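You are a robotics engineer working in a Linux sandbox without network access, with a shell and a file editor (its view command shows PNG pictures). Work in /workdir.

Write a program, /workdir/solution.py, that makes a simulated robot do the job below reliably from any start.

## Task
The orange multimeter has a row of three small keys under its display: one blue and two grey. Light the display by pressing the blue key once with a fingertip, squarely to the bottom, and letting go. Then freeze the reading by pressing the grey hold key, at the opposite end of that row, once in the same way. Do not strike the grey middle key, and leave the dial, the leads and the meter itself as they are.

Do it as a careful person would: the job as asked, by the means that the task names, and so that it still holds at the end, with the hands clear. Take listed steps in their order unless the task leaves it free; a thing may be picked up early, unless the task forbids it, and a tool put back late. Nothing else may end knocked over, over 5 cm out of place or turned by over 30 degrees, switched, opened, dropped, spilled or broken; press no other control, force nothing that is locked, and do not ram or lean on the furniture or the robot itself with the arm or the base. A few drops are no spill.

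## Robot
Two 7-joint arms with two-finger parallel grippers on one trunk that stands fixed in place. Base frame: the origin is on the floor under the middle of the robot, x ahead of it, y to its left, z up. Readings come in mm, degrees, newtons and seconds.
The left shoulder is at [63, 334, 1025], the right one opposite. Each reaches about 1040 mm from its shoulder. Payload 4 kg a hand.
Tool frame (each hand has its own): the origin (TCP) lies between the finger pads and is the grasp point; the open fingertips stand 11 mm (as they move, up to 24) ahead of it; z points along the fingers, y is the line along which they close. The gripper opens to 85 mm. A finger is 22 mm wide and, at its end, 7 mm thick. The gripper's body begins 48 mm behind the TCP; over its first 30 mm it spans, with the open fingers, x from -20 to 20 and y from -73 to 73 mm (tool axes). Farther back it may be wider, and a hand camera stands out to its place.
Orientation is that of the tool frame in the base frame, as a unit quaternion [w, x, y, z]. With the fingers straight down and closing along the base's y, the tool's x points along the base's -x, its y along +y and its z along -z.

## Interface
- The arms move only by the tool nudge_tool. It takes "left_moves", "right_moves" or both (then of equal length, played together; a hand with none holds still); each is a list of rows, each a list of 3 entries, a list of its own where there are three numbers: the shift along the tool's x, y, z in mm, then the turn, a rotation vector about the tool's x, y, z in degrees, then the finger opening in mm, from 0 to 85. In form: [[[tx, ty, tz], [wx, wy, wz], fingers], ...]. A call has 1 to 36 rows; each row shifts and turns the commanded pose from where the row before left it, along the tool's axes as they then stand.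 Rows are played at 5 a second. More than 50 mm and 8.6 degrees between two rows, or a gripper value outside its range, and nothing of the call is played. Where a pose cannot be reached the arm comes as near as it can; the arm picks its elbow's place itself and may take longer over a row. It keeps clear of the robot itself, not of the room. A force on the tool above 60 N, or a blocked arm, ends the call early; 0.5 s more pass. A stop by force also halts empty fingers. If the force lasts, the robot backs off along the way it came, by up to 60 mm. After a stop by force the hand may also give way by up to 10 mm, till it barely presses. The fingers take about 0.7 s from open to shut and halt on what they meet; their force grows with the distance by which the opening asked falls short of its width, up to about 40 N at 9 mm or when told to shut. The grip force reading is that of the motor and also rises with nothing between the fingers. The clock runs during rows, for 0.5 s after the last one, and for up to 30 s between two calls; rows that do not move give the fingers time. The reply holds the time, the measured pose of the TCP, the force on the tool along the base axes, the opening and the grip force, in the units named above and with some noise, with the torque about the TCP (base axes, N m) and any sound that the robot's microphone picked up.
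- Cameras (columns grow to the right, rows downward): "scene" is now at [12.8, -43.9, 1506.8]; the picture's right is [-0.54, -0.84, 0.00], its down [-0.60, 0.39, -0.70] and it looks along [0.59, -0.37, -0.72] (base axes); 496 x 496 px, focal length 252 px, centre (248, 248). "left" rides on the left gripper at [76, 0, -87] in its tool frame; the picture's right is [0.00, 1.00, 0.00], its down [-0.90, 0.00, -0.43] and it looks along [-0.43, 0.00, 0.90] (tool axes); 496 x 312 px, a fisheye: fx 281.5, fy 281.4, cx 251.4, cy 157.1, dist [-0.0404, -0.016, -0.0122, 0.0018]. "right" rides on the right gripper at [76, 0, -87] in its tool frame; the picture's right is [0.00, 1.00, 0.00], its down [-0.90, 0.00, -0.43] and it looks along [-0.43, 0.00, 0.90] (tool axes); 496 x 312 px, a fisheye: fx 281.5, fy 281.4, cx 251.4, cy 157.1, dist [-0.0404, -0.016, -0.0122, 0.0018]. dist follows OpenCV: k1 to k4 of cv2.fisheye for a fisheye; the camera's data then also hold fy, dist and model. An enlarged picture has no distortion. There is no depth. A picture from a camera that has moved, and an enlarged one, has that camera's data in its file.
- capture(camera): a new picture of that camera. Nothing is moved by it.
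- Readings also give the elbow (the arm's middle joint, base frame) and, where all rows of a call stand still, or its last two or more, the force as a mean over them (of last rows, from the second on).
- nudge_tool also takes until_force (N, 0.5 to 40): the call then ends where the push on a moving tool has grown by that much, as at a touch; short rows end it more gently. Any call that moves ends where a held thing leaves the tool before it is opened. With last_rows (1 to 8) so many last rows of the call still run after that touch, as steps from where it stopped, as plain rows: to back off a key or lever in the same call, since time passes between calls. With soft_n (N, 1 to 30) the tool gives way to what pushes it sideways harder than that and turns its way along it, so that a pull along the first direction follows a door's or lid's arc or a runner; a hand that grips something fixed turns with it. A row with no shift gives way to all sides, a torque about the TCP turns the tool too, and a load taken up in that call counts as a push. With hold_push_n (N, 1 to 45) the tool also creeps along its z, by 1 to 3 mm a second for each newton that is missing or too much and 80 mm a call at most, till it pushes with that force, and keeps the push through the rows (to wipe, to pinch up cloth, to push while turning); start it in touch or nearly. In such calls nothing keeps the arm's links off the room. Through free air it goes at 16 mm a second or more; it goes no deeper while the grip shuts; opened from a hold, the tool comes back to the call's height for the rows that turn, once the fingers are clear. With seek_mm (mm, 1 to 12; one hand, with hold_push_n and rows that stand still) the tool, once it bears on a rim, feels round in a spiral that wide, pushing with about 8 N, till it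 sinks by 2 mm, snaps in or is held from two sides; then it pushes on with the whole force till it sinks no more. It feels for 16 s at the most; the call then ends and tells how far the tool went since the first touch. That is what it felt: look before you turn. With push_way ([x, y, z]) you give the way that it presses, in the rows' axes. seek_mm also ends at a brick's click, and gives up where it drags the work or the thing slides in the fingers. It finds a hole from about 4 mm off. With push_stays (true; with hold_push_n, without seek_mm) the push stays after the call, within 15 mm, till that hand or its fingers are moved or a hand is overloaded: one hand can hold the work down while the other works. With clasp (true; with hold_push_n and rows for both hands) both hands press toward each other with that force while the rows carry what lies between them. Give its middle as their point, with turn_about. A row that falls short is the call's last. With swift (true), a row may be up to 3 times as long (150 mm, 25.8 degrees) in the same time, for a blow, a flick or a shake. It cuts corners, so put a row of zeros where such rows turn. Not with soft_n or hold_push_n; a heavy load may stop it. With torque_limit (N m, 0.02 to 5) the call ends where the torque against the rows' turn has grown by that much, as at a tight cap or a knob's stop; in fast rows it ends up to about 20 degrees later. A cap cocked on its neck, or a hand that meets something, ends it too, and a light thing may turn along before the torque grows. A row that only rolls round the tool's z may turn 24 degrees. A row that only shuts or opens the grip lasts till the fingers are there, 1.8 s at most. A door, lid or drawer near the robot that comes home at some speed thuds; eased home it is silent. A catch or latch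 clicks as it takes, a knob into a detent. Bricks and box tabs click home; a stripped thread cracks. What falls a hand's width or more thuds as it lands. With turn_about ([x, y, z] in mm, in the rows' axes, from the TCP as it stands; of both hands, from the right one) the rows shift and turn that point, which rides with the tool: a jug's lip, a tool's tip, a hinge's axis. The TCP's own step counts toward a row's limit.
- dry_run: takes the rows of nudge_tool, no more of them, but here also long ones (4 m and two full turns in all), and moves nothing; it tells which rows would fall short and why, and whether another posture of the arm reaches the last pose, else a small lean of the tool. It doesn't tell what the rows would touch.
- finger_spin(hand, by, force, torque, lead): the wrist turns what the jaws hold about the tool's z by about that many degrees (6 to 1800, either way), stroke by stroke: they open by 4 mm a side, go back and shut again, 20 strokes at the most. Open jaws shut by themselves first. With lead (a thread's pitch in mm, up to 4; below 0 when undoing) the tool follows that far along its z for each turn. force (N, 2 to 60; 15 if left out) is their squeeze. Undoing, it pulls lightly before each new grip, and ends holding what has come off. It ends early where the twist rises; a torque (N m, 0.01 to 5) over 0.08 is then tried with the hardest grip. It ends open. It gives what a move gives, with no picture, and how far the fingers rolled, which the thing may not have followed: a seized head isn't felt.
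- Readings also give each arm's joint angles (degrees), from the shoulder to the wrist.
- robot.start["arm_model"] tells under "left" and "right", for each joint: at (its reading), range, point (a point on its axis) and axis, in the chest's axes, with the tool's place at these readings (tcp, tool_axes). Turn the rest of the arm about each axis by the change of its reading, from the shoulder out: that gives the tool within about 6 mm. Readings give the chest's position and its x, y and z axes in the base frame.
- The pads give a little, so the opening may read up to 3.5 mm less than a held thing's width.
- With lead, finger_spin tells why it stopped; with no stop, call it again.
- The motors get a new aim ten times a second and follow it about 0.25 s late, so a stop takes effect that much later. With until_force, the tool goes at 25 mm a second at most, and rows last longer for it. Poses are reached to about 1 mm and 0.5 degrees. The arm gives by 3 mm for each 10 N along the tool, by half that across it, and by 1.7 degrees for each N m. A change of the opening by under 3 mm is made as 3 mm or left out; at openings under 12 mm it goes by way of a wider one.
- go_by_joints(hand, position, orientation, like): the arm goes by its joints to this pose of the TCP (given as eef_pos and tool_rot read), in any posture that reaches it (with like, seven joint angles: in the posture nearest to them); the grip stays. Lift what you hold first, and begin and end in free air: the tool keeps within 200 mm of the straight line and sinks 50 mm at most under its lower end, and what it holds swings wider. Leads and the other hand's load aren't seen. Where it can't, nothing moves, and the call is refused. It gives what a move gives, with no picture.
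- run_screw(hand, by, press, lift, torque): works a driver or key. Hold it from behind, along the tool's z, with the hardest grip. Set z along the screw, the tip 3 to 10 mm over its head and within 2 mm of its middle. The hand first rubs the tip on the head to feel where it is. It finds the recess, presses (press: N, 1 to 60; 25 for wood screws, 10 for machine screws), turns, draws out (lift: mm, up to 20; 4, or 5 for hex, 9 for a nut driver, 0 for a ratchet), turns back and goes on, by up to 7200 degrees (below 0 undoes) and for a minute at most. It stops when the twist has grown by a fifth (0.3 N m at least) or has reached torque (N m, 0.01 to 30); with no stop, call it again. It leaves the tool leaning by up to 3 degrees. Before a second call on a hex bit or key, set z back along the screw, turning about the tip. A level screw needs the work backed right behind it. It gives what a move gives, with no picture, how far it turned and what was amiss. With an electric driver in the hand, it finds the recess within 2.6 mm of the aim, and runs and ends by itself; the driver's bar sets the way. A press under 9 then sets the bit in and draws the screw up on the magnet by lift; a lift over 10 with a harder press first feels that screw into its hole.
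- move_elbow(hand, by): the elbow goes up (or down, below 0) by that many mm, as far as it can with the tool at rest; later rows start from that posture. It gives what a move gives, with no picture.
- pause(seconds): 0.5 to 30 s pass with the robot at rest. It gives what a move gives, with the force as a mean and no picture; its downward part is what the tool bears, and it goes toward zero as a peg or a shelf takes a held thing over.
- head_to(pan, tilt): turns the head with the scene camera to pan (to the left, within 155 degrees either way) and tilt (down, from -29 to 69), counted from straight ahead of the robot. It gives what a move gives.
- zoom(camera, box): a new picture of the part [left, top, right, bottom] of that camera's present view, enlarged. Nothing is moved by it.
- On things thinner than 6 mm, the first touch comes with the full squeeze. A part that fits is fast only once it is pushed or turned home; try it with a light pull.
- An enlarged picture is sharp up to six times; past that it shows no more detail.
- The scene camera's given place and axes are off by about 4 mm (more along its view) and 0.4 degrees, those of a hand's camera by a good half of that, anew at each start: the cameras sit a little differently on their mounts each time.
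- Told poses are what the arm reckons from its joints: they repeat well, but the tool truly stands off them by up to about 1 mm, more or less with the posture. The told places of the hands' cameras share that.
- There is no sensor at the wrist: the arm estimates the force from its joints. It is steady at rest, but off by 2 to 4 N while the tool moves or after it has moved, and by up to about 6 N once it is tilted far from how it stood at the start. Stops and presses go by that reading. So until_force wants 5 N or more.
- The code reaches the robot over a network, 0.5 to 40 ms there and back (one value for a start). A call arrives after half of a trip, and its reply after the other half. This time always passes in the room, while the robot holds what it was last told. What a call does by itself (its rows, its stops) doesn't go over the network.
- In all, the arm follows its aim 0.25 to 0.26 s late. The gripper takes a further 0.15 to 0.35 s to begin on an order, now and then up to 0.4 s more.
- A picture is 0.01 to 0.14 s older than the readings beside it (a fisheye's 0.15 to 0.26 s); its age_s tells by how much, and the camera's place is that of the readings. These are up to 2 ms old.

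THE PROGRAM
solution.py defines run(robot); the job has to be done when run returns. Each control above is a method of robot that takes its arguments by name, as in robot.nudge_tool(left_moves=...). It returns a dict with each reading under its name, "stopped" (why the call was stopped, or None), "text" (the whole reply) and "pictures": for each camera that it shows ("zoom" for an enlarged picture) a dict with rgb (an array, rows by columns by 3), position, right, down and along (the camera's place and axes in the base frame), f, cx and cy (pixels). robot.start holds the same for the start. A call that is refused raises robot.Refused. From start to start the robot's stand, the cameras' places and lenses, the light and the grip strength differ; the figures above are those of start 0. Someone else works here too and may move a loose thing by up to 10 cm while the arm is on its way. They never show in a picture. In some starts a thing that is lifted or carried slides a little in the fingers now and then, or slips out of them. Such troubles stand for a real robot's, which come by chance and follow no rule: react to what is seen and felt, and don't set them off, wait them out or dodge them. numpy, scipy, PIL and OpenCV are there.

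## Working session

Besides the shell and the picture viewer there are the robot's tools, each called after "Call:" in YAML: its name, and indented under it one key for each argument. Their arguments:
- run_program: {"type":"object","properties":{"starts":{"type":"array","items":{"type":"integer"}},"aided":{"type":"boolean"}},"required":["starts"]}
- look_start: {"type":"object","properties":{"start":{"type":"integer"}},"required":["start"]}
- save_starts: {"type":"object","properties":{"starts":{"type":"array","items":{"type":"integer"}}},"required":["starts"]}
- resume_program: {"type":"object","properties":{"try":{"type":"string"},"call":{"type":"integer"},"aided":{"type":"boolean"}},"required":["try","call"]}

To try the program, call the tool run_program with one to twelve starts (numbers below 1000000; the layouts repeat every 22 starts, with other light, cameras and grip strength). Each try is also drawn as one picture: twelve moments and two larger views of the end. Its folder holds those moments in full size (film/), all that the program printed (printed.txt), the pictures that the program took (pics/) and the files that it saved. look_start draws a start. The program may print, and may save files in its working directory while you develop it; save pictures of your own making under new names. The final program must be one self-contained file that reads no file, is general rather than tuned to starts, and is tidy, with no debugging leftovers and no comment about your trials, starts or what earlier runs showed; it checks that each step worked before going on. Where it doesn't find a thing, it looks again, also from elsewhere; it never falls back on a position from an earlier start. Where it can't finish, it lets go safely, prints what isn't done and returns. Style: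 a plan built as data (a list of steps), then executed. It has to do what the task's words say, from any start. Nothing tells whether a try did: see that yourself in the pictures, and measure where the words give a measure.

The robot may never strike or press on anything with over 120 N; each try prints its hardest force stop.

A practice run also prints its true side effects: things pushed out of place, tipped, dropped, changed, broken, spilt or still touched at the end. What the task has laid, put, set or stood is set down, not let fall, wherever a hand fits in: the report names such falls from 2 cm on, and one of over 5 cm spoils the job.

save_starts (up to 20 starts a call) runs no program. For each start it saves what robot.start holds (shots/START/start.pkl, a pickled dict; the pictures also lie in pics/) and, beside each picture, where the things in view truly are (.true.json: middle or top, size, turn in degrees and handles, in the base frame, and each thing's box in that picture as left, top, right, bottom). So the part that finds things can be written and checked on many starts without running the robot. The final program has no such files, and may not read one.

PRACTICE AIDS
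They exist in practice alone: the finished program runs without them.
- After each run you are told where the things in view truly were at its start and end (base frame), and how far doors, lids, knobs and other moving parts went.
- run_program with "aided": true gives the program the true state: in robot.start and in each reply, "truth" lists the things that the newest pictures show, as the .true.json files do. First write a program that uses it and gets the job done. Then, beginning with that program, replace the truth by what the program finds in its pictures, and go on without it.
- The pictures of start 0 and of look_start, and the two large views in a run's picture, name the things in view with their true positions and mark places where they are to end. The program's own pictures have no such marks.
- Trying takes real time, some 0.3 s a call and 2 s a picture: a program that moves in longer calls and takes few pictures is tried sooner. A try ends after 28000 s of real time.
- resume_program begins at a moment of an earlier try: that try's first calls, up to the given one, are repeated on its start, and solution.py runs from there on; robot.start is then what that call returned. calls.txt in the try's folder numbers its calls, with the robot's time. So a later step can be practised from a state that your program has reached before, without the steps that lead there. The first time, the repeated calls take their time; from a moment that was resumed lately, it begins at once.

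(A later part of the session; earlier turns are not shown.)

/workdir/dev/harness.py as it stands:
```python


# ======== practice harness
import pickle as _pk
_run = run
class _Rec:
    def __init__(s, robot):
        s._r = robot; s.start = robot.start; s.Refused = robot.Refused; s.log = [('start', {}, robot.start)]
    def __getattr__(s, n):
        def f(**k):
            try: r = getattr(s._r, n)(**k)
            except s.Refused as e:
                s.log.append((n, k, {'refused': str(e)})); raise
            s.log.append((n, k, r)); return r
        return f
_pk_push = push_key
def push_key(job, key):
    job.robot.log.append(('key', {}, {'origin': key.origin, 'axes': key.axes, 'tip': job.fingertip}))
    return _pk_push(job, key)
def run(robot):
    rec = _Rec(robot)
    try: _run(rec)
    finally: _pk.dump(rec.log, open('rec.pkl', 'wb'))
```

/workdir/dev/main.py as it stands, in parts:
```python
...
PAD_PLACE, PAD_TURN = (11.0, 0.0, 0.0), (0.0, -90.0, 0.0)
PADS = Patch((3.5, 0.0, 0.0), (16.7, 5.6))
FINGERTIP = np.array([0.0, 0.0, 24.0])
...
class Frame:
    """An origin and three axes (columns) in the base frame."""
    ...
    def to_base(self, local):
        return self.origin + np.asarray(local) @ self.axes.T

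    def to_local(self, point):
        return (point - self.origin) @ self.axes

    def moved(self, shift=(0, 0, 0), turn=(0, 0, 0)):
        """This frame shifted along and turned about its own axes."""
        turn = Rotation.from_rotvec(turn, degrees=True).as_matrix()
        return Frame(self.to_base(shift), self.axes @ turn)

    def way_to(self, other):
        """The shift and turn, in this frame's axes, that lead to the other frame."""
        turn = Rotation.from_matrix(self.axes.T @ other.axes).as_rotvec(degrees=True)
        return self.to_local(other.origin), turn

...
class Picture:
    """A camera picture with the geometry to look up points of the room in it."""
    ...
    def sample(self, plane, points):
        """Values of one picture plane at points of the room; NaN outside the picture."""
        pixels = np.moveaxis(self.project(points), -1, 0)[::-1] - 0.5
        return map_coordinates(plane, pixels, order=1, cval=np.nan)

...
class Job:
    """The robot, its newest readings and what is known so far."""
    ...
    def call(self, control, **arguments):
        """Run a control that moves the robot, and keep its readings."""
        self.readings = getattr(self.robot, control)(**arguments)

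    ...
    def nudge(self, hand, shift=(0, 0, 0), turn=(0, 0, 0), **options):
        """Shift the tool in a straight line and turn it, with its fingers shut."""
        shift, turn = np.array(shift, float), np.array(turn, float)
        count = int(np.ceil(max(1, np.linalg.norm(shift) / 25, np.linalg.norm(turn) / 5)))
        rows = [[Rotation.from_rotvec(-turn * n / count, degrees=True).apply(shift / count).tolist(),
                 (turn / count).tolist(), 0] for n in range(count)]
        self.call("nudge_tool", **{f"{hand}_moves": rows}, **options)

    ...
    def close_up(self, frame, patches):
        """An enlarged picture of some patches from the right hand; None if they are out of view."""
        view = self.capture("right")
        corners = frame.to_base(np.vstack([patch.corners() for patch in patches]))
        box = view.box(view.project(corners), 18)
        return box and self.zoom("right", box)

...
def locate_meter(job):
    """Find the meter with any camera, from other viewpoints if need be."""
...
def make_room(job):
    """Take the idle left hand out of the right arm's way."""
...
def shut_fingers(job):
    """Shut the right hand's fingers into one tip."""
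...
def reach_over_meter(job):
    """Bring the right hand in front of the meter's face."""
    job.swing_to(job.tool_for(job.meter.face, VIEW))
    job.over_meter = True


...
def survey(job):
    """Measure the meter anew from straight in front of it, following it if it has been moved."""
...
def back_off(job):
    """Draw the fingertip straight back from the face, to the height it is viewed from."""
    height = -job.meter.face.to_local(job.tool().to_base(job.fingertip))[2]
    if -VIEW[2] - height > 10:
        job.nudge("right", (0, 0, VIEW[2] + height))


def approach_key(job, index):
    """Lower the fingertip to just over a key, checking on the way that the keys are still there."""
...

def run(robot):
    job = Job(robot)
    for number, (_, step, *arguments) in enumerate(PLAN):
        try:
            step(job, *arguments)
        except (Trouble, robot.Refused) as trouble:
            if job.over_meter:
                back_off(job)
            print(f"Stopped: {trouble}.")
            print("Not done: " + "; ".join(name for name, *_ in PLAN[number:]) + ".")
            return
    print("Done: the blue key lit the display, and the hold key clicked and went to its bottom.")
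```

View /workdir/dev/v1.png

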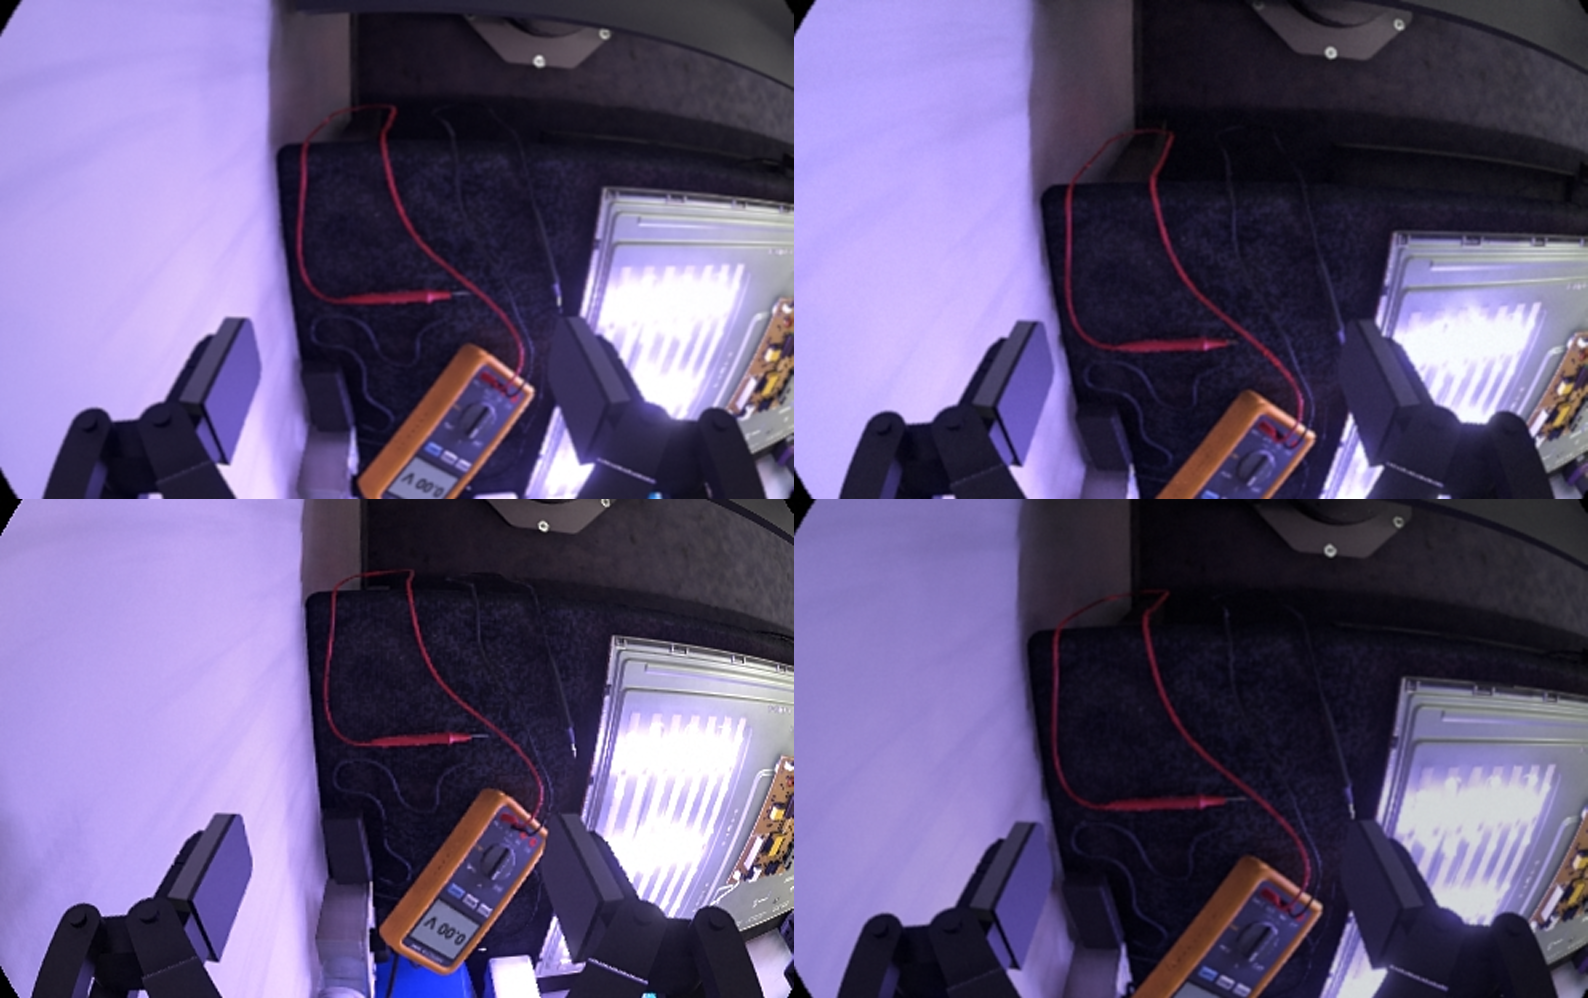

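```bash
cd /workdir && cat > dev/exp1.py <<'E'


# ======== calibration experiment
def _t(r, name):
    for t in r.get('truth', []):
        if t['name'] == 'multimeter ' + name: return t
def _mark(job, tag, **d):
    job.robot.log.append((tag, {}, d))
def _run(robot):
    global NEAR
    NEAR = 12.0
    job = Job(robot)
    locate_meter(job); make_room(job); shut_fingers(job); reach_over_meter(job)
    survey(job)
    tool = job.tool()
    _mark(job, 'pads', reading=job.readings); job.close_up(tool.moved(PAD_PLACE, PAD_TURN), [PADS])
    for which, name in (('blue', 'light key'), ('hold', 'hold key')):
        _mark(job, 'survey', name=name)
        survey(job)
        _mark(job, 'approach', name=name)
        key = approach_key(job, job.meter.blue if which == "blue" else 2 - job.meter.blue)
        _mark(job, 'pads', reading=job.readings); job.close_up(job.tool().moved(PAD_PLACE, PAD_TURN), [PADS])
        _mark(job, 'probe', name=name, origin=key.origin, axes=key.axes)
        job.nudge('right', (0, 0, 3))
        for n in range(30):
            job.nudge('right', (0, 0, 0.5))
            if _t(job.readings, name)['now'] > 0.05: break
        job.nudge('right', (0, 0, -7))
        tests = [(3, 1), (4, 1), (5, 1), (6, 1), (4, 3), (5, 3), (6, 3), (4, 8), (5, 8), (6, 8)]
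        for d, n in tests:
            _mark(job, 'stroke', name=name, d=d, n=n, before=job.readings)
            job.call('nudge_tool', right_moves=[[[0, 0, (6.7 + d) / n], [0, 0, 0], 0]] * n)
            job.call('nudge_tool', right_moves=[[[0, 0, -(6.7 + d)], [0, 0, 0], 0]])
        back_off(job)
E
python - <<'E'
h=open('/workdir/dev/harness.py').read()
h=h.replace("_run = run\n","")
h=h[:h.index('_pk_push = push_key')]+h[h.index('def run(robot):'):]
open('/workdir/dev/harness0.py','w').write(h)
E
cat dev/main.py dev/exp1.py dev/harness0.py > solution.py; tail -22 solution.py
```

```text
            _mark(job, 'stroke', name=name, d=d, n=n, before=job.readings)
            job.call('nudge_tool', right_moves=[[[0, 0, (6.7 + d) / n], [0, 0, 0], 0]] * n)
            job.call('nudge_tool', right_moves=[[[0, 0, -(6.7 + d)], [0, 0, 0], 0]])
        back_off(job)


# ======== practice harness
import pickle as _pk
class _Rec:
    def __init__(s, robot):
        s._r = robot; s.start = robot.start; s.Refused = robot.Refused; s.log = [('start', {}, robot.start)]
    def __getattr__(s, n):
        def f(**k):
            try: r = getattr(s._r, n)(**k)
            except s.Refused as e:
                s.log.append((n, k, {'refused': str(e)})); raise
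            s.log.append((n, k, r)); return r
        return f
def run(robot):
    rec = _Rec(robot)
    try: _run(rec)
    finally: _pk.dump(rec.log, open('rec.pkl', 'wb'))
```

Call:
run_program:
  starts: [9,10,11,12,13,14]
  aided: true

```text
start 9: the program ran to its end; ended at 106 s after 109 calls; force stops 0; side effects: none; picture: runs/009_start9/film.png
truly, at the start (base frame, mm): multimeter light key middle [596.0, -325.0, 881.0], slid to -0.0 (shut 0.0, open 2.0); multimeter hold key middle [629.0, -290.0, 881.0], slid to -0.0 (shut 0.0, open 2.0); multimeter max key middle [612.0, -307.0, 881.0], slid to -0.0 (shut 0.0, open 2.0); red test probe middle [459.0, -351.0, 786.0], turned 95.0 degrees; red lead plug middle [528.0, -266.0, 843.0], turned -133.0 degrees; black test probe middle [422.0, -202.0, 786.0], turned 21.0 degrees; red test lead middle [353.0, -385.0, 728.0]; multimeter dial middle [578.0, -275.0, 857.0], turned to 45.0 degrees (shut 0.0, open 135.0); multimeter middle [612.0, -307.0, 853.0], turned -133.0 degrees; grey spare lead middle [557.0, -393.0, 782.0]; black test lead middle [336.0, -269.0, 689.0]; black power adapter middle [604.0, -449.0, 794.0], turned -84.0 degrees; backlight strip middle [645.0, -18.0, 804.0], turned -90.0 degrees; backlight strip middle [645.0, -50.0, 804.0], turned -90.0 degrees; backlight strip middle [645.0, 14.0, 804.0], turned -90.0 degrees; backlight strip middle [645.0, -82.0, 804.0], turned -90.0 degrees
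truly, at the end (base frame, mm): multimeter light key middle [596.0, -324.0, 880.0], slid to -0.0 (shut 0.0, open 2.0); multimeter hold key middle [628.0, -288.0, 880.0], slid to -0.0 (shut 0.0, open 2.0); multimeter max key middle [612.0, -306.0, 880.0], slid to -0.0 (shut 0.0, open 2.0); multimeter dial middle [577.0, -274.0, 856.0], turned to 45.0 degrees (shut 0.0, open 135.0); black lead plug middle [540.0, -252.0, 843.0], turned -132.0 degrees; multimeter middle [612.0, -306.0, 853.0], turned -132.0 degrees; red lead plug middle [527.0, -265.0, 843.0], turned -132.0 degrees; black spare lead middle [688.0, -212.0, 782.0]; backlight strip middle [645.0, -114.0, 804.0], turned -90.0 degrees; lid middle [723.0, -454.0, 1055.0], turned -150.0 degrees; water bottle middle [723.0, -454.0, 976.0], turned -150.0 degrees; backlight strip middle [645.0, -82.0, 804.0], turned -90.0 degrees; grey spare lead middle [557.0, -393.0, 782.0]; black test probe middle [422.0, -202.0, 786.0], turned 21.0 degrees; red test probe middle [459.0, -352.0, 786.0], turned 95.0 degrees; backlight strip middle [645.0, -50.0, 804.0], turned -90.0 degrees
truly, parts that move: multimeter light key slides from 0 (shut) to 2 (open) mm: -0 at the start, -0 to 1.5 on the way, -0 at the end; multimeter hold key slides from 0 (shut) to 2 (open) mm: -0 at the start, -0 to 1.5 on the way, -0 at the end; multimeter max key slides from 0 (shut) to 2 (open) mm: -0 at the start, -0 to -0 on the way, -0 at the end; multimeter dial turns from 0 (shut) to 135 (open) degrees: 45 at the start, 45 to 45 on the way, 45 at the end

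start 10: the program ran to its end; ended at 108 s after 109 calls; force stops 0; side effects: none; picture: runs/009_start10/film.png
truly, at the start (base frame, mm): multimeter light key middle [646.0, -325.0, 881.0], slid to -0.0 (shut 0.0, open 2.0); multimeter hold key middle [679.0, -290.0, 881.0], slid to -0.0 (shut 0.0, open 2.0); multimeter max key middle [662.0, -307.0, 881.0], slid to -0.0 (shut 0.0, open 2.0); backlight strip middle [695.0, -18.0, 804.0], turned -90.0 degrees; backlight strip middle [695.0, -50.0, 804.0], turned -90.0 degrees; backlight strip middle [695.0, 14.0, 804.0], turned -90.0 degrees; backlight strip middle [695.0, -82.0, 804.0], turned -90.0 degrees; backlight strip middle [695.0, 46.0, 804.0], turned -90.0 degrees; black lead plug middle [591.0, -253.0, 843.0], turned -133.0 degrees; backlight strip middle [695.0, -114.0, 804.0], turned -90.0 degrees; backlight strip middle [695.0, 78.0, 804.0], turned -90.0 degrees; red lead plug middle [578.0, -266.0, 843.0], turned -133.0 degrees; multimeter dial middle [628.0, -275.0, 857.0], turned to 45.0 degrees (shut 0.0, open 135.0); black test probe middle [471.0, -202.0, 786.0], turned 21.0 degrees; power board mains plug middle [534.0, 216.0, 824.0], turned -90.0 degrees; multimeter middle [662.0, -308.0, 853.0], turned -133.0 degrees
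truly, at the end (base frame, mm): multimeter light key middle [646.0, -324.0, 880.0], slid to -0.0 (shut 0.0, open 2.0); multimeter hold key middle [678.0, -288.0, 880.0], slid to -0.0 (shut 0.0, open 2.0); multimeter max key middle [662.0, -306.0, 880.0], slid to -0.0 (shut 0.0, open 2.0); multimeter dial middle [627.0, -274.0, 856.0], turned to 45.0 degrees (shut 0.0, open 135.0); black lead plug middle [589.0, -252.0, 843.0], turned -132.0 degrees; multimeter middle [662.0, -306.0, 852.0], turned -132.0 degrees; red lead plug middle [577.0, -266.0, 843.0], turned -132.0 degrees; power board mains plug middle [534.0, 216.0, 824.0], turned -90.0 degrees; black spare lead middle [738.0, -213.0, 782.0]; backlight strip middle [695.0, -114.0, 804.0], turned -90.0 degrees; lid middle [773.0, -454.0, 1055.0], turned -150.0 degrees; water bottle middle [773.0, -454.0, 976.0], turned -150.0 degrees; backlight strip middle [695.0, -82.0, 804.0], turned -90.0 degrees; grey spare lead middle [607.0, -393.0, 782.0]; black test probe middle [471.0, -202.0, 786.0], turned 21.0 degrees; red test probe middle [509.0, -352.0, 786.0], turned 95.0 degrees
truly, parts that move: multimeter light key slides from 0 (shut) to 2 (open) mm: -0 at the start, -0 to 1.5 on the way, -0 at the end; multimeter hold key slides from 0 (shut) to 2 (open) mm: -0 at the start, -0 to 1.5 on the way, -0 at the end; multimeter max key slides from 0 (shut) to 2 (open) mm: -0 at the start, -0 to -0 on the way, -0 at the end; multimeter dial turns from 0 (shut) to 135 (open) degrees: 45 at the start, 45 to 45 on the way, 45 at the end

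start 11: the program ran to its end; ended at 91 s after 89 calls; force stops 0; side effects: none; picture: runs/009_start11/film.png
truly, at the start (base frame, mm): multimeter light key middle [596.0, -325.0, 881.0], slid to -0.0 (shut 0.0, open 2.0); multimeter hold key middle [629.0, -290.0, 881.0], slid to -0.0 (shut 0.0, open 2.0); multimeter max key middle [612.0, -307.0, 881.0], slid to -0.0 (shut 0.0, open 2.0); red lead plug middle [528.0, -266.0, 843.0], turned -133.0 degrees; red test probe middle [459.0, -351.0, 786.0], turned 95.0 degrees; black test probe middle [422.0, -202.0, 786.0], turned 21.0 degrees; multimeter dial middle [578.0, -275.0, 857.0], turned to 45.0 degrees (shut 0.0, open 135.0); red test lead middle [353.0, -385.0, 728.0]; multimeter middle [612.0, -307.0, 853.0], turned -133.0 degrees; grey spare lead middle [557.0, -393.0, 782.0]; black test lead middle [336.0, -269.0, 689.0]; backlight strip middle [645.0, -18.0, 804.0], turned -90.0 degrees; backlight strip middle [645.0, -50.0, 804.0], turned -90.0 degrees; backlight strip middle [645.0, 14.0, 804.0], turned -90.0 degrees; power board mains plug middle [484.0, 216.0, 824.0], turned -90.0 degrees; backlight strip middle [645.0, -82.0, 804.0], turned -90.0 degrees
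truly, at the end (base frame, mm): multimeter light key middle [596.0, -324.0, 880.0], slid to -0.0 (shut 0.0, open 2.0); multimeter hold key middle [628.0, -288.0, 880.0], slid to -0.0 (shut 0.0, open 2.0); multimeter max key middle [612.0, -306.0, 880.0], slid to -0.0 (shut 0.0, open 2.0); multimeter dial middle [577.0, -274.0, 856.0], turned to 45.0 degrees (shut 0.0, open 135.0); black lead plug middle [539.0, -252.0, 843.0], turned -132.0 degrees; multimeter middle [612.0, -306.0, 852.0], turned -132.0 degrees; red lead plug middle [527.0, -265.0, 843.0], turned -132.0 degrees; black spare lead middle [688.0, -212.0, 782.0]; backlight strip middle [645.0, -114.0, 804.0], turned -90.0 degrees; lid middle [723.0, -454.0, 1055.0], turned -150.0 degrees; water bottle middle [723.0, -454.0, 976.0], turned -150.0 degrees; grey spare lead middle [557.0, -393.0, 782.0]; backlight strip middle [645.0, -82.0, 804.0], turned -90.0 degrees; red test probe middle [459.0, -352.0, 786.0], turned 95.0 degrees; black test probe middle [422.0, -202.0, 786.0], turned 21.0 degrees; adapter cord middle [746.0, -352.0, 800.0]
truly, parts that move: multimeter light key slides from 0 (shut) to 2 (open) mm: -0 at the start, -0 to 1.5 on the way, -0 at the end; multimeter hold key slides from 0 (shut) to 2 (open) mm: -0 at the start, -0 to 1.5 on the way, -0 at the end; multimeter max key slides from 0 (shut) to 2 (open) mm: -0 at the start, -0 to -0 on the way, -0 at the end; multimeter dial turns from 0 (shut) to 135 (open) degrees: 45 at the start, 45 to 45 on the way, 45 at the end

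start 12: the program ran to its end; ended at 105 s after 111 calls; force stops 0; side effects: none; picture: runs/009_start12/film.png
truly, at the start (base frame, mm): multimeter light key middle [646.0, -325.0, 881.0], slid to -0.0 (shut 0.0, open 2.0); multimeter hold key middle [679.0, -290.0, 881.0], slid to -0.0 (shut 0.0, open 2.0); multimeter max key middle [662.0, -307.0, 881.0], slid to -0.0 (shut 0.0, open 2.0); power board mains plug middle [534.0, 216.0, 824.0], turned -90.0 degrees; red lead plug middle [578.0, -266.0, 843.0], turned -133.0 degrees; backlight strip middle [695.0, 46.0, 804.0], turned -90.0 degrees; red test probe middle [509.0, -352.0, 786.0], turned 95.0 degrees; backlight strip middle [695.0, 14.0, 804.0], turned -90.0 degrees; backlight strip middle [695.0, 78.0, 804.0], turned -90.0 degrees; backlight strip middle [695.0, -18.0, 804.0], turned -90.0 degrees; black lead plug middle [591.0, -253.0, 843.0], turned -133.0 degrees; backlight strip middle [695.0, -50.0, 804.0], turned -90.0 degrees; multimeter dial middle [628.0, -275.0, 857.0], turned to 45.0 degrees (shut 0.0, open 135.0); backlight strip middle [695.0, -82.0, 804.0], turned -90.0 degrees; black test probe middle [471.0, -202.0, 786.0], turned 21.0 degrees; backlight strip middle [695.0, -114.0, 804.0], turned -90.0 degrees
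truly, at the end (base frame, mm): multimeter light key middle [646.0, -324.0, 880.0], slid to -0.0 (shut 0.0, open 2.0); multimeter hold key middle [678.0, -288.0, 880.0], slid to -0.0 (shut 0.0, open 2.0); multimeter max key middle [662.0, -306.0, 880.0], slid to -0.0 (shut 0.0, open 2.0); multimeter dial middle [627.0, -274.0, 856.0], turned to 45.0 degrees (shut 0.0, open 135.0); black lead plug middle [589.0, -252.0, 843.0], turned -132.0 degrees; multimeter middle [662.0, -306.0, 852.0], turned -132.0 degrees; red lead plug middle [577.0, -265.0, 843.0], turned -132.0 degrees; black spare lead middle [738.0, -213.0, 782.0]; backlight strip middle [695.0, -114.0, 804.0], turned -90.0 degrees; power board mains plug middle [534.0, 216.0, 824.0], turned -90.0 degrees; lid middle [773.0, -454.0, 1055.0], turned -150.0 degrees; water bottle middle [773.0, -454.0, 976.0], turned -150.0 degrees; backlight strip middle [695.0, -82.0, 804.0], turned -90.0 degrees; grey spare lead middle [607.0, -393.0, 782.0]; black test probe middle [471.0, -202.0, 786.0], turned 21.0 degrees; red test probe middle [509.0, -352.0, 786.0], turned 95.0 degrees
truly, parts that move: multimeter light key slides from 0 (shut) to 2 (open) mm: -0 at the start, -0 to 1.5 on the way, -0 at the end; multimeter hold key slides from 0 (shut) to 2 (open) mm: -0 at the start, -0 to 1.5 on the way, -0 at the end; multimeter max key slides from 0 (shut) to 2 (open) mm: -0 at the start, -0 to -0 on the way, -0 at the end; multimeter dial turns from 0 (shut) to 135 (open) degrees: 45 at the start, 45 to 45 on the way, 45 at the end; multimeter tilt stand turns from 0 (shut) to 45 (open) degrees: -0 at the start, -0 to -0 on the way, -0 at the end

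start 13: the program ran to its end; ended at 100 s after 101 calls; force stops 0; side effects: none; picture: runs/009_start13/film.png
truly, at the start (base frame, mm): multimeter light key middle [596.0, -325.0, 881.0], slid to -0.0 (shut 0.0, open 2.0); multimeter hold key middle [629.0, -290.0, 881.0], slid to -0.0 (shut 0.0, open 2.0); multimeter max key middle [612.0, -307.0, 881.0], slid to -0.0 (shut 0.0, open 2.0); red lead plug middle [528.0, -266.0, 843.0], turned -133.0 degrees; black lead plug middle [541.0, -253.0, 843.0], turned -133.0 degrees; multimeter dial middle [578.0, -275.0, 857.0], turned to 45.0 degrees (shut 0.0, open 135.0); red test probe middle [459.0, -351.0, 786.0], turned 95.0 degrees; backlight strip middle [645.0, -18.0, 804.0], turned -90.0 degrees; backlight strip middle [645.0, 14.0, 804.0], turned -90.0 degrees; multimeter middle [612.0, -307.0, 853.0], turned -133.0 degrees; backlight strip middle [645.0, 46.0, 804.0], turned -90.0 degrees; backlight strip middle [645.0, -50.0, 804.0], turned -90.0 degrees; backlight strip middle [645.0, 78.0, 804.0], turned -90.0 degrees; backlight strip middle [645.0, -82.0, 804.0], turned -90.0 degrees; lid middle [723.0, -454.0, 1055.0], turned -150.0 degrees; backlight strip middle [645.0, -114.0, 804.0], turned -90.0 degrees
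truly, at the end (base frame, mm): multimeter light key middle [596.0, -324.0, 880.0], slid to -0.0 (shut 0.0, open 2.0); multimeter hold key middle [629.0, -288.0, 880.0], slid to -0.0 (shut 0.0, open 2.0); multimeter max key middle [612.0, -306.0, 880.0], slid to -0.0 (shut 0.0, open 2.0); multimeter dial middle [577.0, -274.0, 856.0], turned to 45.0 degrees (shut 0.0, open 135.0); black lead plug middle [540.0, -252.0, 843.0], turned -132.0 degrees; multimeter middle [612.0, -306.0, 853.0], turned -132.0 degrees; red lead plug middle [528.0, -266.0, 843.0], turned -132.0 degrees; black spare lead middle [688.0, -212.0, 782.0]; backlight strip middle [645.0, -114.0, 804.0], turned -90.0 degrees; lid middle [723.0, -454.0, 1055.0], turned -150.0 degrees; water bottle middle [723.0, -454.0, 976.0], turned -150.0 degrees; backlight strip middle [645.0, -82.0, 804.0], turned -90.0 degrees; grey spare lead middle [557.0, -393.0, 782.0]; black test probe middle [422.0, -202.0, 786.0], turned 21.0 degrees; power board mains plug middle [484.0, 216.0, 824.0], turned -90.0 degrees; red test probe middle [459.0, -352.0, 786.0], turned 95.0 degrees
truly, parts that move: multimeter light key slides from 0 (shut) to 2 (open) mm: -0 at the start, -0 to 1.5 on the way, -0 at the end; multimeter hold key slides from 0 (shut) to 2 (open) mm: -0 at the start, -0 to 1.5 on the way, -0 at the end; multimeter max key slides from 0 (shut) to 2 (open) mm: -0 at the start, -0 to -0 on the way, -0 at the end; multimeter dial turns from 0 (shut) to 135 (open) degrees: 45 at the start, 45 to 45 on the way, 45 at the end

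start 14: the program ran to its end; ended at 89 s after 84 calls; force stops 0; side effects: none; picture: runs/009_start14/film.png
truly, at the start (base frame, mm): multimeter light key middle [646.0, -325.0, 881.0], slid to -0.0 (shut 0.0, open 2.0); multimeter hold key middle [679.0, -290.0, 881.0], slid to -0.0 (shut 0.0, open 2.0); multimeter max key middle [662.0, -307.0, 881.0], slid to -0.0 (shut 0.0, open 2.0); red test probe middle [509.0, -352.0, 786.0], turned 95.0 degrees; black test probe middle [471.0, -202.0, 786.0], turned 21.0 degrees; red test lead middle [403.0, -385.0, 728.0]; multimeter dial middle [628.0, -275.0, 857.0], turned to 45.0 degrees (shut 0.0, open 135.0); backlight strip middle [695.0, -18.0, 804.0], turned -90.0 degrees; backlight strip middle [695.0, -50.0, 804.0], turned -90.0 degrees; backlight strip middle [695.0, 14.0, 804.0], turned -90.0 degrees; backlight strip middle [695.0, -82.0, 804.0], turned -90.0 degrees; backlight strip middle [695.0, 46.0, 804.0], turned -90.0 degrees; backlight strip middle [695.0, -114.0, 804.0], turned -90.0 degrees
truly, at the end (base frame, mm): multimeter light key middle [646.0, -324.0, 880.0], slid to -0.0 (shut 0.0, open 2.0); multimeter hold key middle [678.0, -288.0, 880.0], slid to -0.0 (shut 0.0, open 2.0); multimeter max key middle [662.0, -306.0, 880.0], slid to -0.0 (shut 0.0, open 2.0); multimeter dial middle [627.0, -274.0, 856.0], turned to 45.0 degrees (shut 0.0, open 135.0); black lead plug middle [589.0, -252.0, 843.0], turned -132.0 degrees; multimeter middle [662.0, -306.0, 853.0], turned -132.0 degrees; red lead plug middle [577.0, -266.0, 843.0], turned -132.0 degrees; black spare lead middle [738.0, -213.0, 782.0]; backlight strip middle [695.0, -114.0, 804.0],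 turned -90.0 degrees; lid middle [773.0, -454.0, 1055.0], turned -150.0 degrees; water bottle middle [773.0, -454.0, 976.0], turned -150.0 degrees; backlight strip middle [695.0, -82.0, 804.0], turned -90.0 degrees; grey spare lead middle [607.0, -393.0, 782.0]; black test probe middle [471.0, -202.0, 786.0], turned 21.0 degrees; red test probe middle [509.0, -352.0, 786.0], turned 95.0 degrees; adapter cord middle [796.0, -352.0, 800.0]
truly, parts that move: multimeter light key slides from 0 (shut) to 2 (open) mm: -0 at the start, -0 to 1.5 on the way, -0 at the end; multimeter hold key slides from 0 (shut) to 2 (open) mm: -0 at the start, -0 to 1.5 on the way, -0 at the end; multimeter max key slides from 0 (shut) to 2 (open) mm: -0 at the start, -0 to -0 on the way, -0 at the end; multimeter dial turns from 0 (shut) to 135 (open) degrees: 45 at the start, 45 to 45 on the way, 45 at the end
```

```bash
cd /workdir && cat > dev/rep2.py <<'E'
from main import *
import pickle,sys,glob,collections
np.set_printoptions(suppress=True,precision=1,linewidth=220,floatmode='fixed')
def tr(r,n):
    for t in r.get('truth',[]):
        if t['name']=='multimeter '+n: return t
def tool(r):
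    w,x,y,z=r['right_tool_rot']; return Frame(np.array(r['right_eef_pos']),Rotation.from_quat([x,y,z,w]).as_matrix())
if __name__=='__main__':
  for f in sorted(glob.glob(f'runs/{sys.argv[1]}*/rec.pkl')):
    L=pickle.load(open(f,'rb')); print('==',f)
    for i,(n,k,r) in enumerate(L):
        if n=='probe':
            K=Frame(r['origin'],r['axes']); name=r['name']; seq=[]
            for n2,k2,r2 in L[i+1:]:
                if n2!='nudge_tool' or k2['right_moves'][0][0][2]<0: break
                seq.append((K.to_local(tool(r2).to_base(FINGERTIP)),tr(r2,name)['now'],r2.get('heard')))
            print(' ',name,' '.join(f'{p[2]:.1f}/{v}{"*" if h else ""}' for p,v,h in seq[-4:]),'lat',seq[-1][0][:2]); c=seq[-1][0][2]-seq[-1][1]*1.4; out=[]
        if n=='stroke':
            a,b=L[i+1][2],L[i+2][2]
            p=K.to_local(tool(a).to_base(FINGERTIP)); 
            F=-(np.array(a['right_contact_force'])-r['before']['right_contact_force'])@K.axes[:,2]
            out.append(f"{r['d']},{r['n']}:{p[2]-c:.1f}/{tr(a,name)['now']}/{F:.0f}N/c{a.get('heard','').count('click')}{b.get('heard','').count('click') or ''}")
            if len(out)==10: print('     ',' '.join(out))
E
python dev/rep2.py 009
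```

```text
== runs/009_start10/rec.pkl
  light key -2.5/-0.0 -2.0/-0.0 -2.0/-0.0 -1.6/0.4 lat [0.8 0.3]
      3,1:3.0/1.5/3N/c2 4,1:3.4/1.5/4N/c2 5,1:3.8/1.5/5N/c2 6,1:4.7/1.5/5N/c2 4,3:3.5/1.5/4N/c1 5,3:4.1/1.5/5N/c1 6,3:4.2/1.5/6N/c1 4,8:3.3/1.5/5N/c1 5,8:4.2/1.5/6N/c1 6,8:4.2/1.5/6N/c1
  hold key -2.9/-0.0 -2.6/-0.0 -2.6/-0.0 -2.0/0.3 lat [-0.0  0.5]
      3,1:2.7/1.4/4N/c2 4,1:2.9/1.5/3N/c2 5,1:3.7/1.5/5N/c2 6,1:4.1/1.5/4N/c3 4,3:2.8/1.5/5N/c11 5,3:3.4/1.5/6N/c11 6,3:3.9/1.5/5N/c1 4,8:2.6/1.5/3N/c1 5,8:3.3/1.5/3N/c1 6,8:3.7/1.5/5N/c1
== runs/009_start11/rec.pkl
  light key -8.5/-0.0 -7.0/-0.0 -7.1/-0.0 -6.5/0.3 lat [-0.9 -0.3]
      3,1:2.3/1.5/3N/c2 4,1:3.0/1.5/4N/c2 5,1:3.2/1.5/4N/c2 6,1:4.2/1.5/6N/c2 4,3:2.6/1.5/5N/c1 5,3:3.4/1.5/5N/c1 6,3:4.0/1.5/5N/c1 4,8:2.5/1.5/4N/c1 5,8:3.3/1.5/5N/c1 6,8:3.9/1.5/5N/c1
  hold key -8.8/-0.0 -8.9/-0.0 -8.3/-0.0 -7.1/0.8 lat [ 0.6 -0.5]
      3,1:3.2/1.5/3N/c2 4,1:3.2/1.5/4N/c2 5,1:4.2/1.5/5N/c2 6,1:4.5/1.5/5N/c2 4,3:3.4/1.5/4N/c2 5,3:3.9/1.5/5N/c1 6,3:4.2/1.5/4N/c2 4,8:3.0/1.5/4N/c1 5,8:3.8/1.5/5N/c1 6,8:3.9/1.5/5N/c1
== runs/009_start12/rec.pkl
  light key -1.2/-0.0 -1.2/-0.0 -1.1/-0.0 -0.6/0.4 lat [-0.2  0.2]
      3,1:2.9/1.5/5N/c2 4,1:3.1/1.5/4N/c2 5,1:3.8/1.5/5N/c2 6,1:4.1/1.5/6N/c2 4,3:3.4/1.5/6N/c1 5,3:3.4/1.5/4N/c1 6,3:4.2/1.5/7N/c1 4,8:2.7/1.5/5N/c1 5,8:3.6/1.5/5N/c1 6,8:4.1/1.5/5N/c1
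  hold key -2.8/-0.0 -1.6/-0.0 -1.7/-0.0 -1.0/0.2 lat [-0.4  0.5]
      3,1:2.3/1.3/2N/c2 4,1:3.1/1.5/4N/c2 5,1:3.4/1.5/5N/c3 6,1:3.8/1.5/4N/c2 4,3:2.8/1.5/5N/c1 5,3:3.2/1.5/3N/c1 6,3:4.0/1.5/5N/c2 4,8:2.3/1.3/3N/c1 5,8:3.1/1.5/6N/c1 6,8:3.9/1.5/4N/c1
== runs/009_start13/rec.pkl
  light key -4.4/-0.0 -4.4/-0.0 -4.4/-0.0 -3.3/0.3 lat [0.1 2.0]
      3,1:2.1/1.3/2N/c2 4,1:2.4/1.5/3N/c2 5,1:3.2/1.5/4N/c2 6,1:4.2/1.5/4N/c2 4,3:2.8/1.5/5N/c2 5,3:3.3/1.5/4N/c1 6,3:3.8/1.5/6N/c2 4,8:2.6/1.5/3N/c1 5,8:3.3/1.5/4N/c1 6,8:3.5/1.5/5N/c1
  hold key -4.7/-0.0 -3.7/-0.0 -3.7/-0.0 -2.8/0.4 lat [0.8 1.2]
      3,1:2.4/1.1/4N/c2 4,1:2.7/1.5/3N/c2 5,1:3.1/1.5/4N/c1 6,1:3.9/1.5/6N/c2 4,3:2.6/1.5/2N/c1 5,3:3.4/1.5/5N/c1 6,3:3.8/1.5/5N/c1 4,8:2.9/1.5/3N/c1 5,8:3.5/1.5/4N/c11 6,8:3.9/1.5/5N/c1
== runs/009_start14/rec.pkl
  light key -9.1/-0.0 -8.7/-0.0 -8.4/-0.0 -7.5/0.2 lat [-1.7  1.2]
      3,1:1.9/1.3/5N/c2 4,1:2.3/1.5/4N/c21 5,1:3.2/1.5/5N/c2 6,1:3.8/1.5/8N/c2 4,3:2.4/1.5/3N/c1 5,3:3.4/1.5/5N/c2 6,3:3.6/1.5/6N/c1 4,8:2.3/1.5/5N/c1 5,8:3.2/1.5/5N/c1 6,8:3.5/1.5/7N/c1
  hold key -8.7/-0.0 -7.9/-0.0 -7.9/-0.0 -7.2/0.5 lat [0.1 1.0]
      3,1:3.1/1.4/3N/c2 4,1:3.2/1.5/4N/c2 5,1:3.6/1.5/6N/c2 6,1:4.3/1.5/6N/c2 4,3:3.4/1.5/5N/c11 5,3:3.8/1.5/6N/c1 6,3:3.8/1.5/4N/c1 4,8:3.1/1.5/4N/c1 5,8:3.8/1.5/3N/c1 6,8:4.3/1.5/7N/c1
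== runs/009_start9/rec.pkl
  light key -2.7/-0.0 -1.7/-0.0 -1.8/-0.0 -1.3/0.1 lat [1.0 0.1]
      3,1:2.3/1.5/3N/c2 4,1:3.2/1.5/4N/c2 5,1:3.6/1.5/5N/c2 6,1:4.2/1.5/6N/c2 4,3:3.1/1.5/4N/c1 5,3:3.5/1.5/4N/c1 6,3:3.8/1.5/5N/c1 4,8:2.7/1.5/2N/c1 5,8:3.4/1.5/5N/c1 6,8:3.6/1.5/4N/c1
  hold key -3.3/-0.0 -2.0/-0.0 -2.0/-0.0 -1.1/0.1 lat [-0.5  1.4]
      3,1:1.9/0.9/2N/c2 4,1:2.6/1.5/3N/c2 5,1:2.9/1.5/3N/c2 6,1:3.6/1.5/3N/c2 4,3:2.2/1.5/3N/c1 5,3:3.2/1.5/4N/c1 6,3:3.3/1.5/3N/c1 4,8:1.9/1.4/4N/c1 5,8:2.8/1.5/5N/c2 6,8:3.6/1.5/4N/c1
```

```bash
cd /workdir && cat > dev/v1.py <<'E'
from main import *
from rep2 import tool,tr
import pickle,glob
from PIL import Image
rows=[[],[]]
for s in (9,10,11,12,13,14):
    L=pickle.load(open(f'runs/009_start{s}/rec.pkl','rb'))
    for j,i in enumerate([i for i,(n,k,r) in enumerate(L) if n=='pads'][:2]):
        T=tool(L[i][2]['reading']); P=Picture(L[i+2][2]['pictures']['zoom'])
        # rectify on plane x=11
        z,y=np.meshgrid(np.arange(30,-22,-.1),np.arange(-15,15,.1),indexing='ij')
        pts=T.to_base(np.stack([np.full_like(z,11),y,z],-1))
        im=np.stack([np.nan_to_num(P.sample(P.rgb[...,c],pts)) for c in range(3)],-1).astype(np.uint8)
        im=np.ascontiguousarray(im)
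        for zz in (20,-13.2): cv2.line(im,(0,int((30-zz)*10)),(30,int((30-zz)*10)),(255,0,0),1)
        cv2.line(im,(150,0),(150,20),(255,0,0),1)
        rows[j].append(im)
        if j==0: print(s,T.to_local(P.eye.origin).round(2),L[i][2]['reading']['right_gripper_width'],L[i][2]['reading']['right_grip_force'])
Image.fromarray(np.vstack([np.hstack(r) for r in rows])).save('dev/v1.png')
E
python dev/v1.py
```

```text
9 [ 75.3  -0.3 -87.4] 0.0 26.4
10 [ 74.8  -0.6 -88.2] 0.0 30.6
11 [ 75.2  -0.5 -87.5] 0.0 18.4
12 [ 74.9   0.6 -87.5] 0.0 35.0
13 [ 75.5   0.4 -87.6] 0.0 25.9
14 [ 76.1  -0.7 -86.7] 0.0 26.6
```

View /workdir/dev/v1.png

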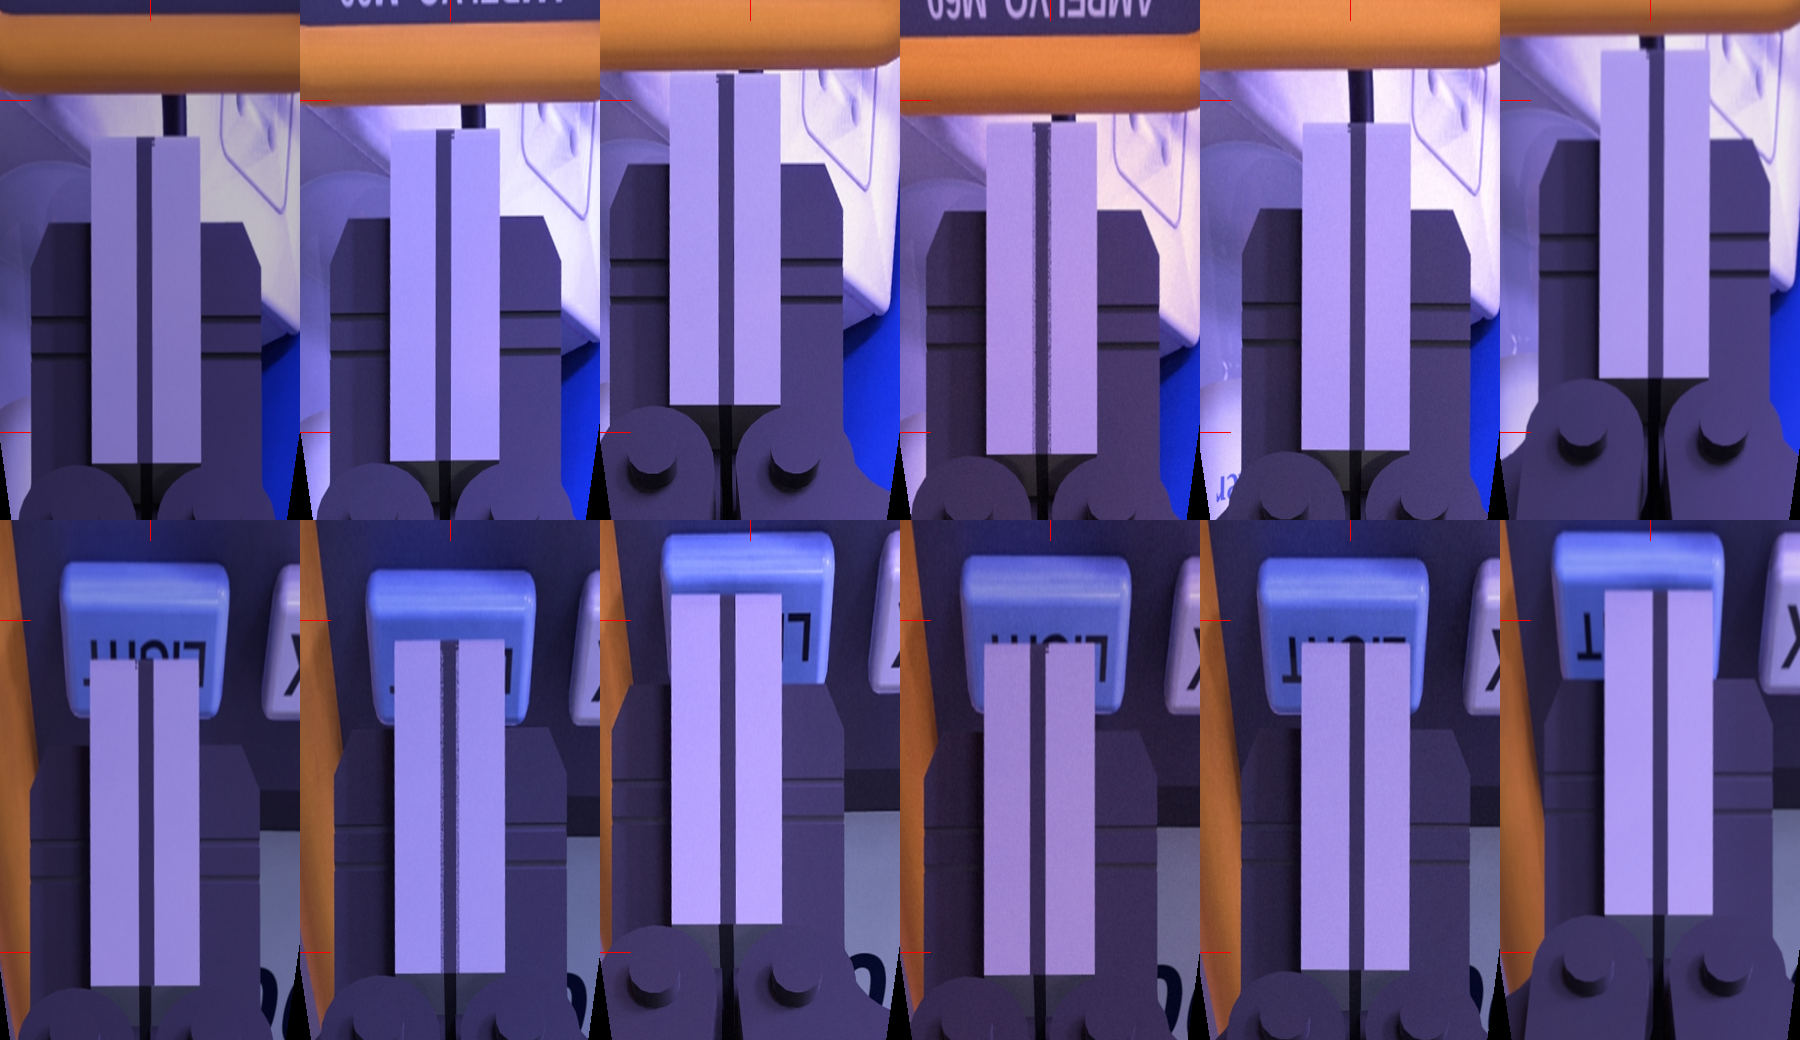

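```bash
cd /workdir && cat > dev/v2.py <<'E'
from main import *
from rep2 import tool,tr
import pickle,glob
np.set_printoptions(suppress=True,precision=2,linewidth=220,floatmode='fixed')
def edge(profile,xs,sign):
    d=gaussian_filter1d(np.nan_to_num(profile),1.5,order=1)*sign
    i=np.argmax(d[2:-2])+2
    return xs[i]+(xs[1]-xs[0])*0.5*(d[i-1]-d[i+1])/(d[i-1]-2*d[i]+d[i+1])
for s in (9,10,11,12,13,14):
    L=pickle.load(open(f'runs/009_start{s}/rec.pkl','rb'))
    S=L[0][2]; E0=Picture(S['pictures']['right']).eye; sh,tu=E0.way_to(tool(S))
    cs=[]
    for i,(n,k,r) in enumerate(L):
        if n=='probe':
            K=Frame(r['origin'],r['axes']); name=r['name']
            for n2,k2,r2 in L[i+1:]:
                if n2!='nudge_tool' or k2['right_moves'][0][0][2]<0: break
                p,v=K.to_local(tool(r2).to_base(FINGERTIP)),tr(r2,name)['now']
            cs.append(p[2]-1.4*v)
    print(s,'contact',np.array(cs),'eye in tool',tool(S).to_local(E0.origin))
    for j,i in enumerate([i for i,(n,k,r) in enumerate(L) if n=='pads']):
        T0=tool(L[i][2]['reading']); P=Picture(L[i+2][2]['pictures']['zoom']); T=P.eye.moved(sh,tu)
        zs=np.arange(-22,30,.05); ys=np.arange(-12,12,.05)
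        z,y=np.meshgrid(zs,ys,indexing='ij')
        im=P.sample(P.rgb[...,0],T.to_base(np.stack([np.full_like(z,11),y,z],-1)))
        prof=np.nanmean(im[(zs>-6)&(zs<2)],axis=0)
        y0=edge(prof[ys<-2.8],ys[ys<-2.8],1) if False else None
        sm=gaussian_filter1d(prof,2); on=np.where(sm>(sm.max()+np.median(sm[:40]))/2)[0]; c=ys[on[[0,-1]]].mean()
        a=abs(ys-c+5.5)<1; b=abs(ys-c-5.5)<1
        y0,y1=edge(prof[a],ys[a],1),edge(prof[b],ys[b],-1)
        pz=np.nanmean(im[:,abs(abs(ys-c)-3.2)<1.5],axis=1)
        z0=edge(pz[zs<-5],zs[zs<-5],1); m=abs(zs-z0-33)<1.5; z1=edge(pz[m],zs[m],-1)
        print('    creep',*T0.way_to(T),f'y {c:.2f} w {y1-y0:.2f} z0 {z0:.2f} z1 {z1:.2f} len {z1-z0:.2f}', 'age',L[i+2][2]['pictures']['zoom'].get('age_s'))
E
python dev/v2.py
```

```text
9 contact [-1.49 -1.26] eye in tool [ 76.10  -0.50 -87.90]
    creep [-1.05  0.09  0.32] [ 0.04 -0.15  0.02] y -0.52 w 11.12 z0 -15.52 z1 17.91 len 33.43 age 0.185
    creep [-1.18 -0.03  0.22] [ 0.02 -0.10  0.00] y -0.52 w 11.13 z0 -15.49 z1 17.83 len 33.32 age 0.159
    creep [-0.96 -0.10 -0.06] [-0.06 -0.01 -0.12] y 2.95 w 10.62 z0 -21.27 z1 11.59 len 32.87 age 0.165
10 contact [-2.18 -2.39] eye in tool [ 75.22   0.25 -87.95]
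    creep [-0.47 -0.21 -0.23] [-0.12 -0.00 -0.33] y -0.27 w 11.04 z0 -15.25 z1 18.21 len 33.46 age 0.177
    creep [-0.04  0.23 -0.00] [ 0.04 -0.06 -0.05] y -3.37 w 10.04 z0 -15.26 z1 18.09 len 33.35 age 0.159
    creep [0.32 0.61 0.08] [-0.05 -0.16 -0.09] y 3.10 w 11.36 z0 -15.20 z1 18.20 len 33.39 age 0.182
11 contact [-6.90 -8.21] eye in tool [ 75.50  -0.80 -87.70]
    creep [-0.33  0.40  0.18] [-0.07 -0.01  0.02] y -2.90 w 11.15 z0 -10.24 z1 23.27 len 33.51 age 0.206
    creep [-0.56  0.55  0.50] [-0.01 -0.07 -0.01] y -2.90 w 11.15 z0 -10.23 z1 23.13 len 33.36 age 0.227
    creep [-0.46  0.40  0.14] [ 0.01 -0.07 -0.01] y 1.75 w 11.37 z0 -21.72 z1 12.59 len 34.32 age 0.2
12 contact [-1.19 -1.28] eye in tool [ 75.50   0.35 -87.80]
    creep [-0.42  0.25  0.45] [-0.06  0.09  0.06] y 2.65 w 10.04 z0 -15.28 z1 18.87 len 34.15 age 0.214
    creep [-0.45  0.03  0.38] [-0.07  0.04  0.03] y -1.12 w 11.16 z0 -15.30 z1 18.08 len 33.38 age 0.187
    creep [-0.54  0.61  0.06] [0.00 0.04 0.03] y 2.65 w 11.15 z0 -21.57 z1 10.85 len 32.43 age 0.212
13 contact [-3.69 -3.33] eye in tool [ 75.48   0.50 -87.65]
    creep [0.03 0.05 0.06] [-0.04 -0.01 -0.03] y 0.53 w 10.83 z0 -15.07 z1 18.03 len 33.10 age 0.222
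    creep [ 0.10 -0.03 -0.04] [ 0.07 -0.08  0.04] y -3.10 w 10.61 z0 -15.05 z1 17.67 len 32.71 age 0.211
    creep [-0.31  0.01 -0.38] [ 0.02 -0.05  0.04] y 0.53 w 10.82 z0 -15.03 z1 17.70 len 32.73 age 0.202
14 contact [-7.79 -7.89] eye in tool [ 75.28   0.48 -87.85]
    creep [ 0.85 -0.37  1.12] [-0.14  0.01 -0.48] y 0.85 w 10.84 z0 -9.92 z1 23.93 len 33.84 age 0.185
    creep [0.04 0.01 0.39] [ 0.10 -0.00 -0.05] y -2.95 w 11.67 z0 -9.84 z1 22.53 len 32.37 age 0.184
    creep [-0.47  0.13  0.02] [-0.01  0.04 -0.05] y 0.85 w 10.84 z0 -9.91 z1 24.43 len 34.34 age 0.189/workdir/dev/v2.py:31: RuntimeWarning: Mean of empty slice
  pz=np.nanmean(im[:,abs(abs(ys-c)-3.2)<1.5],axis=1)
```

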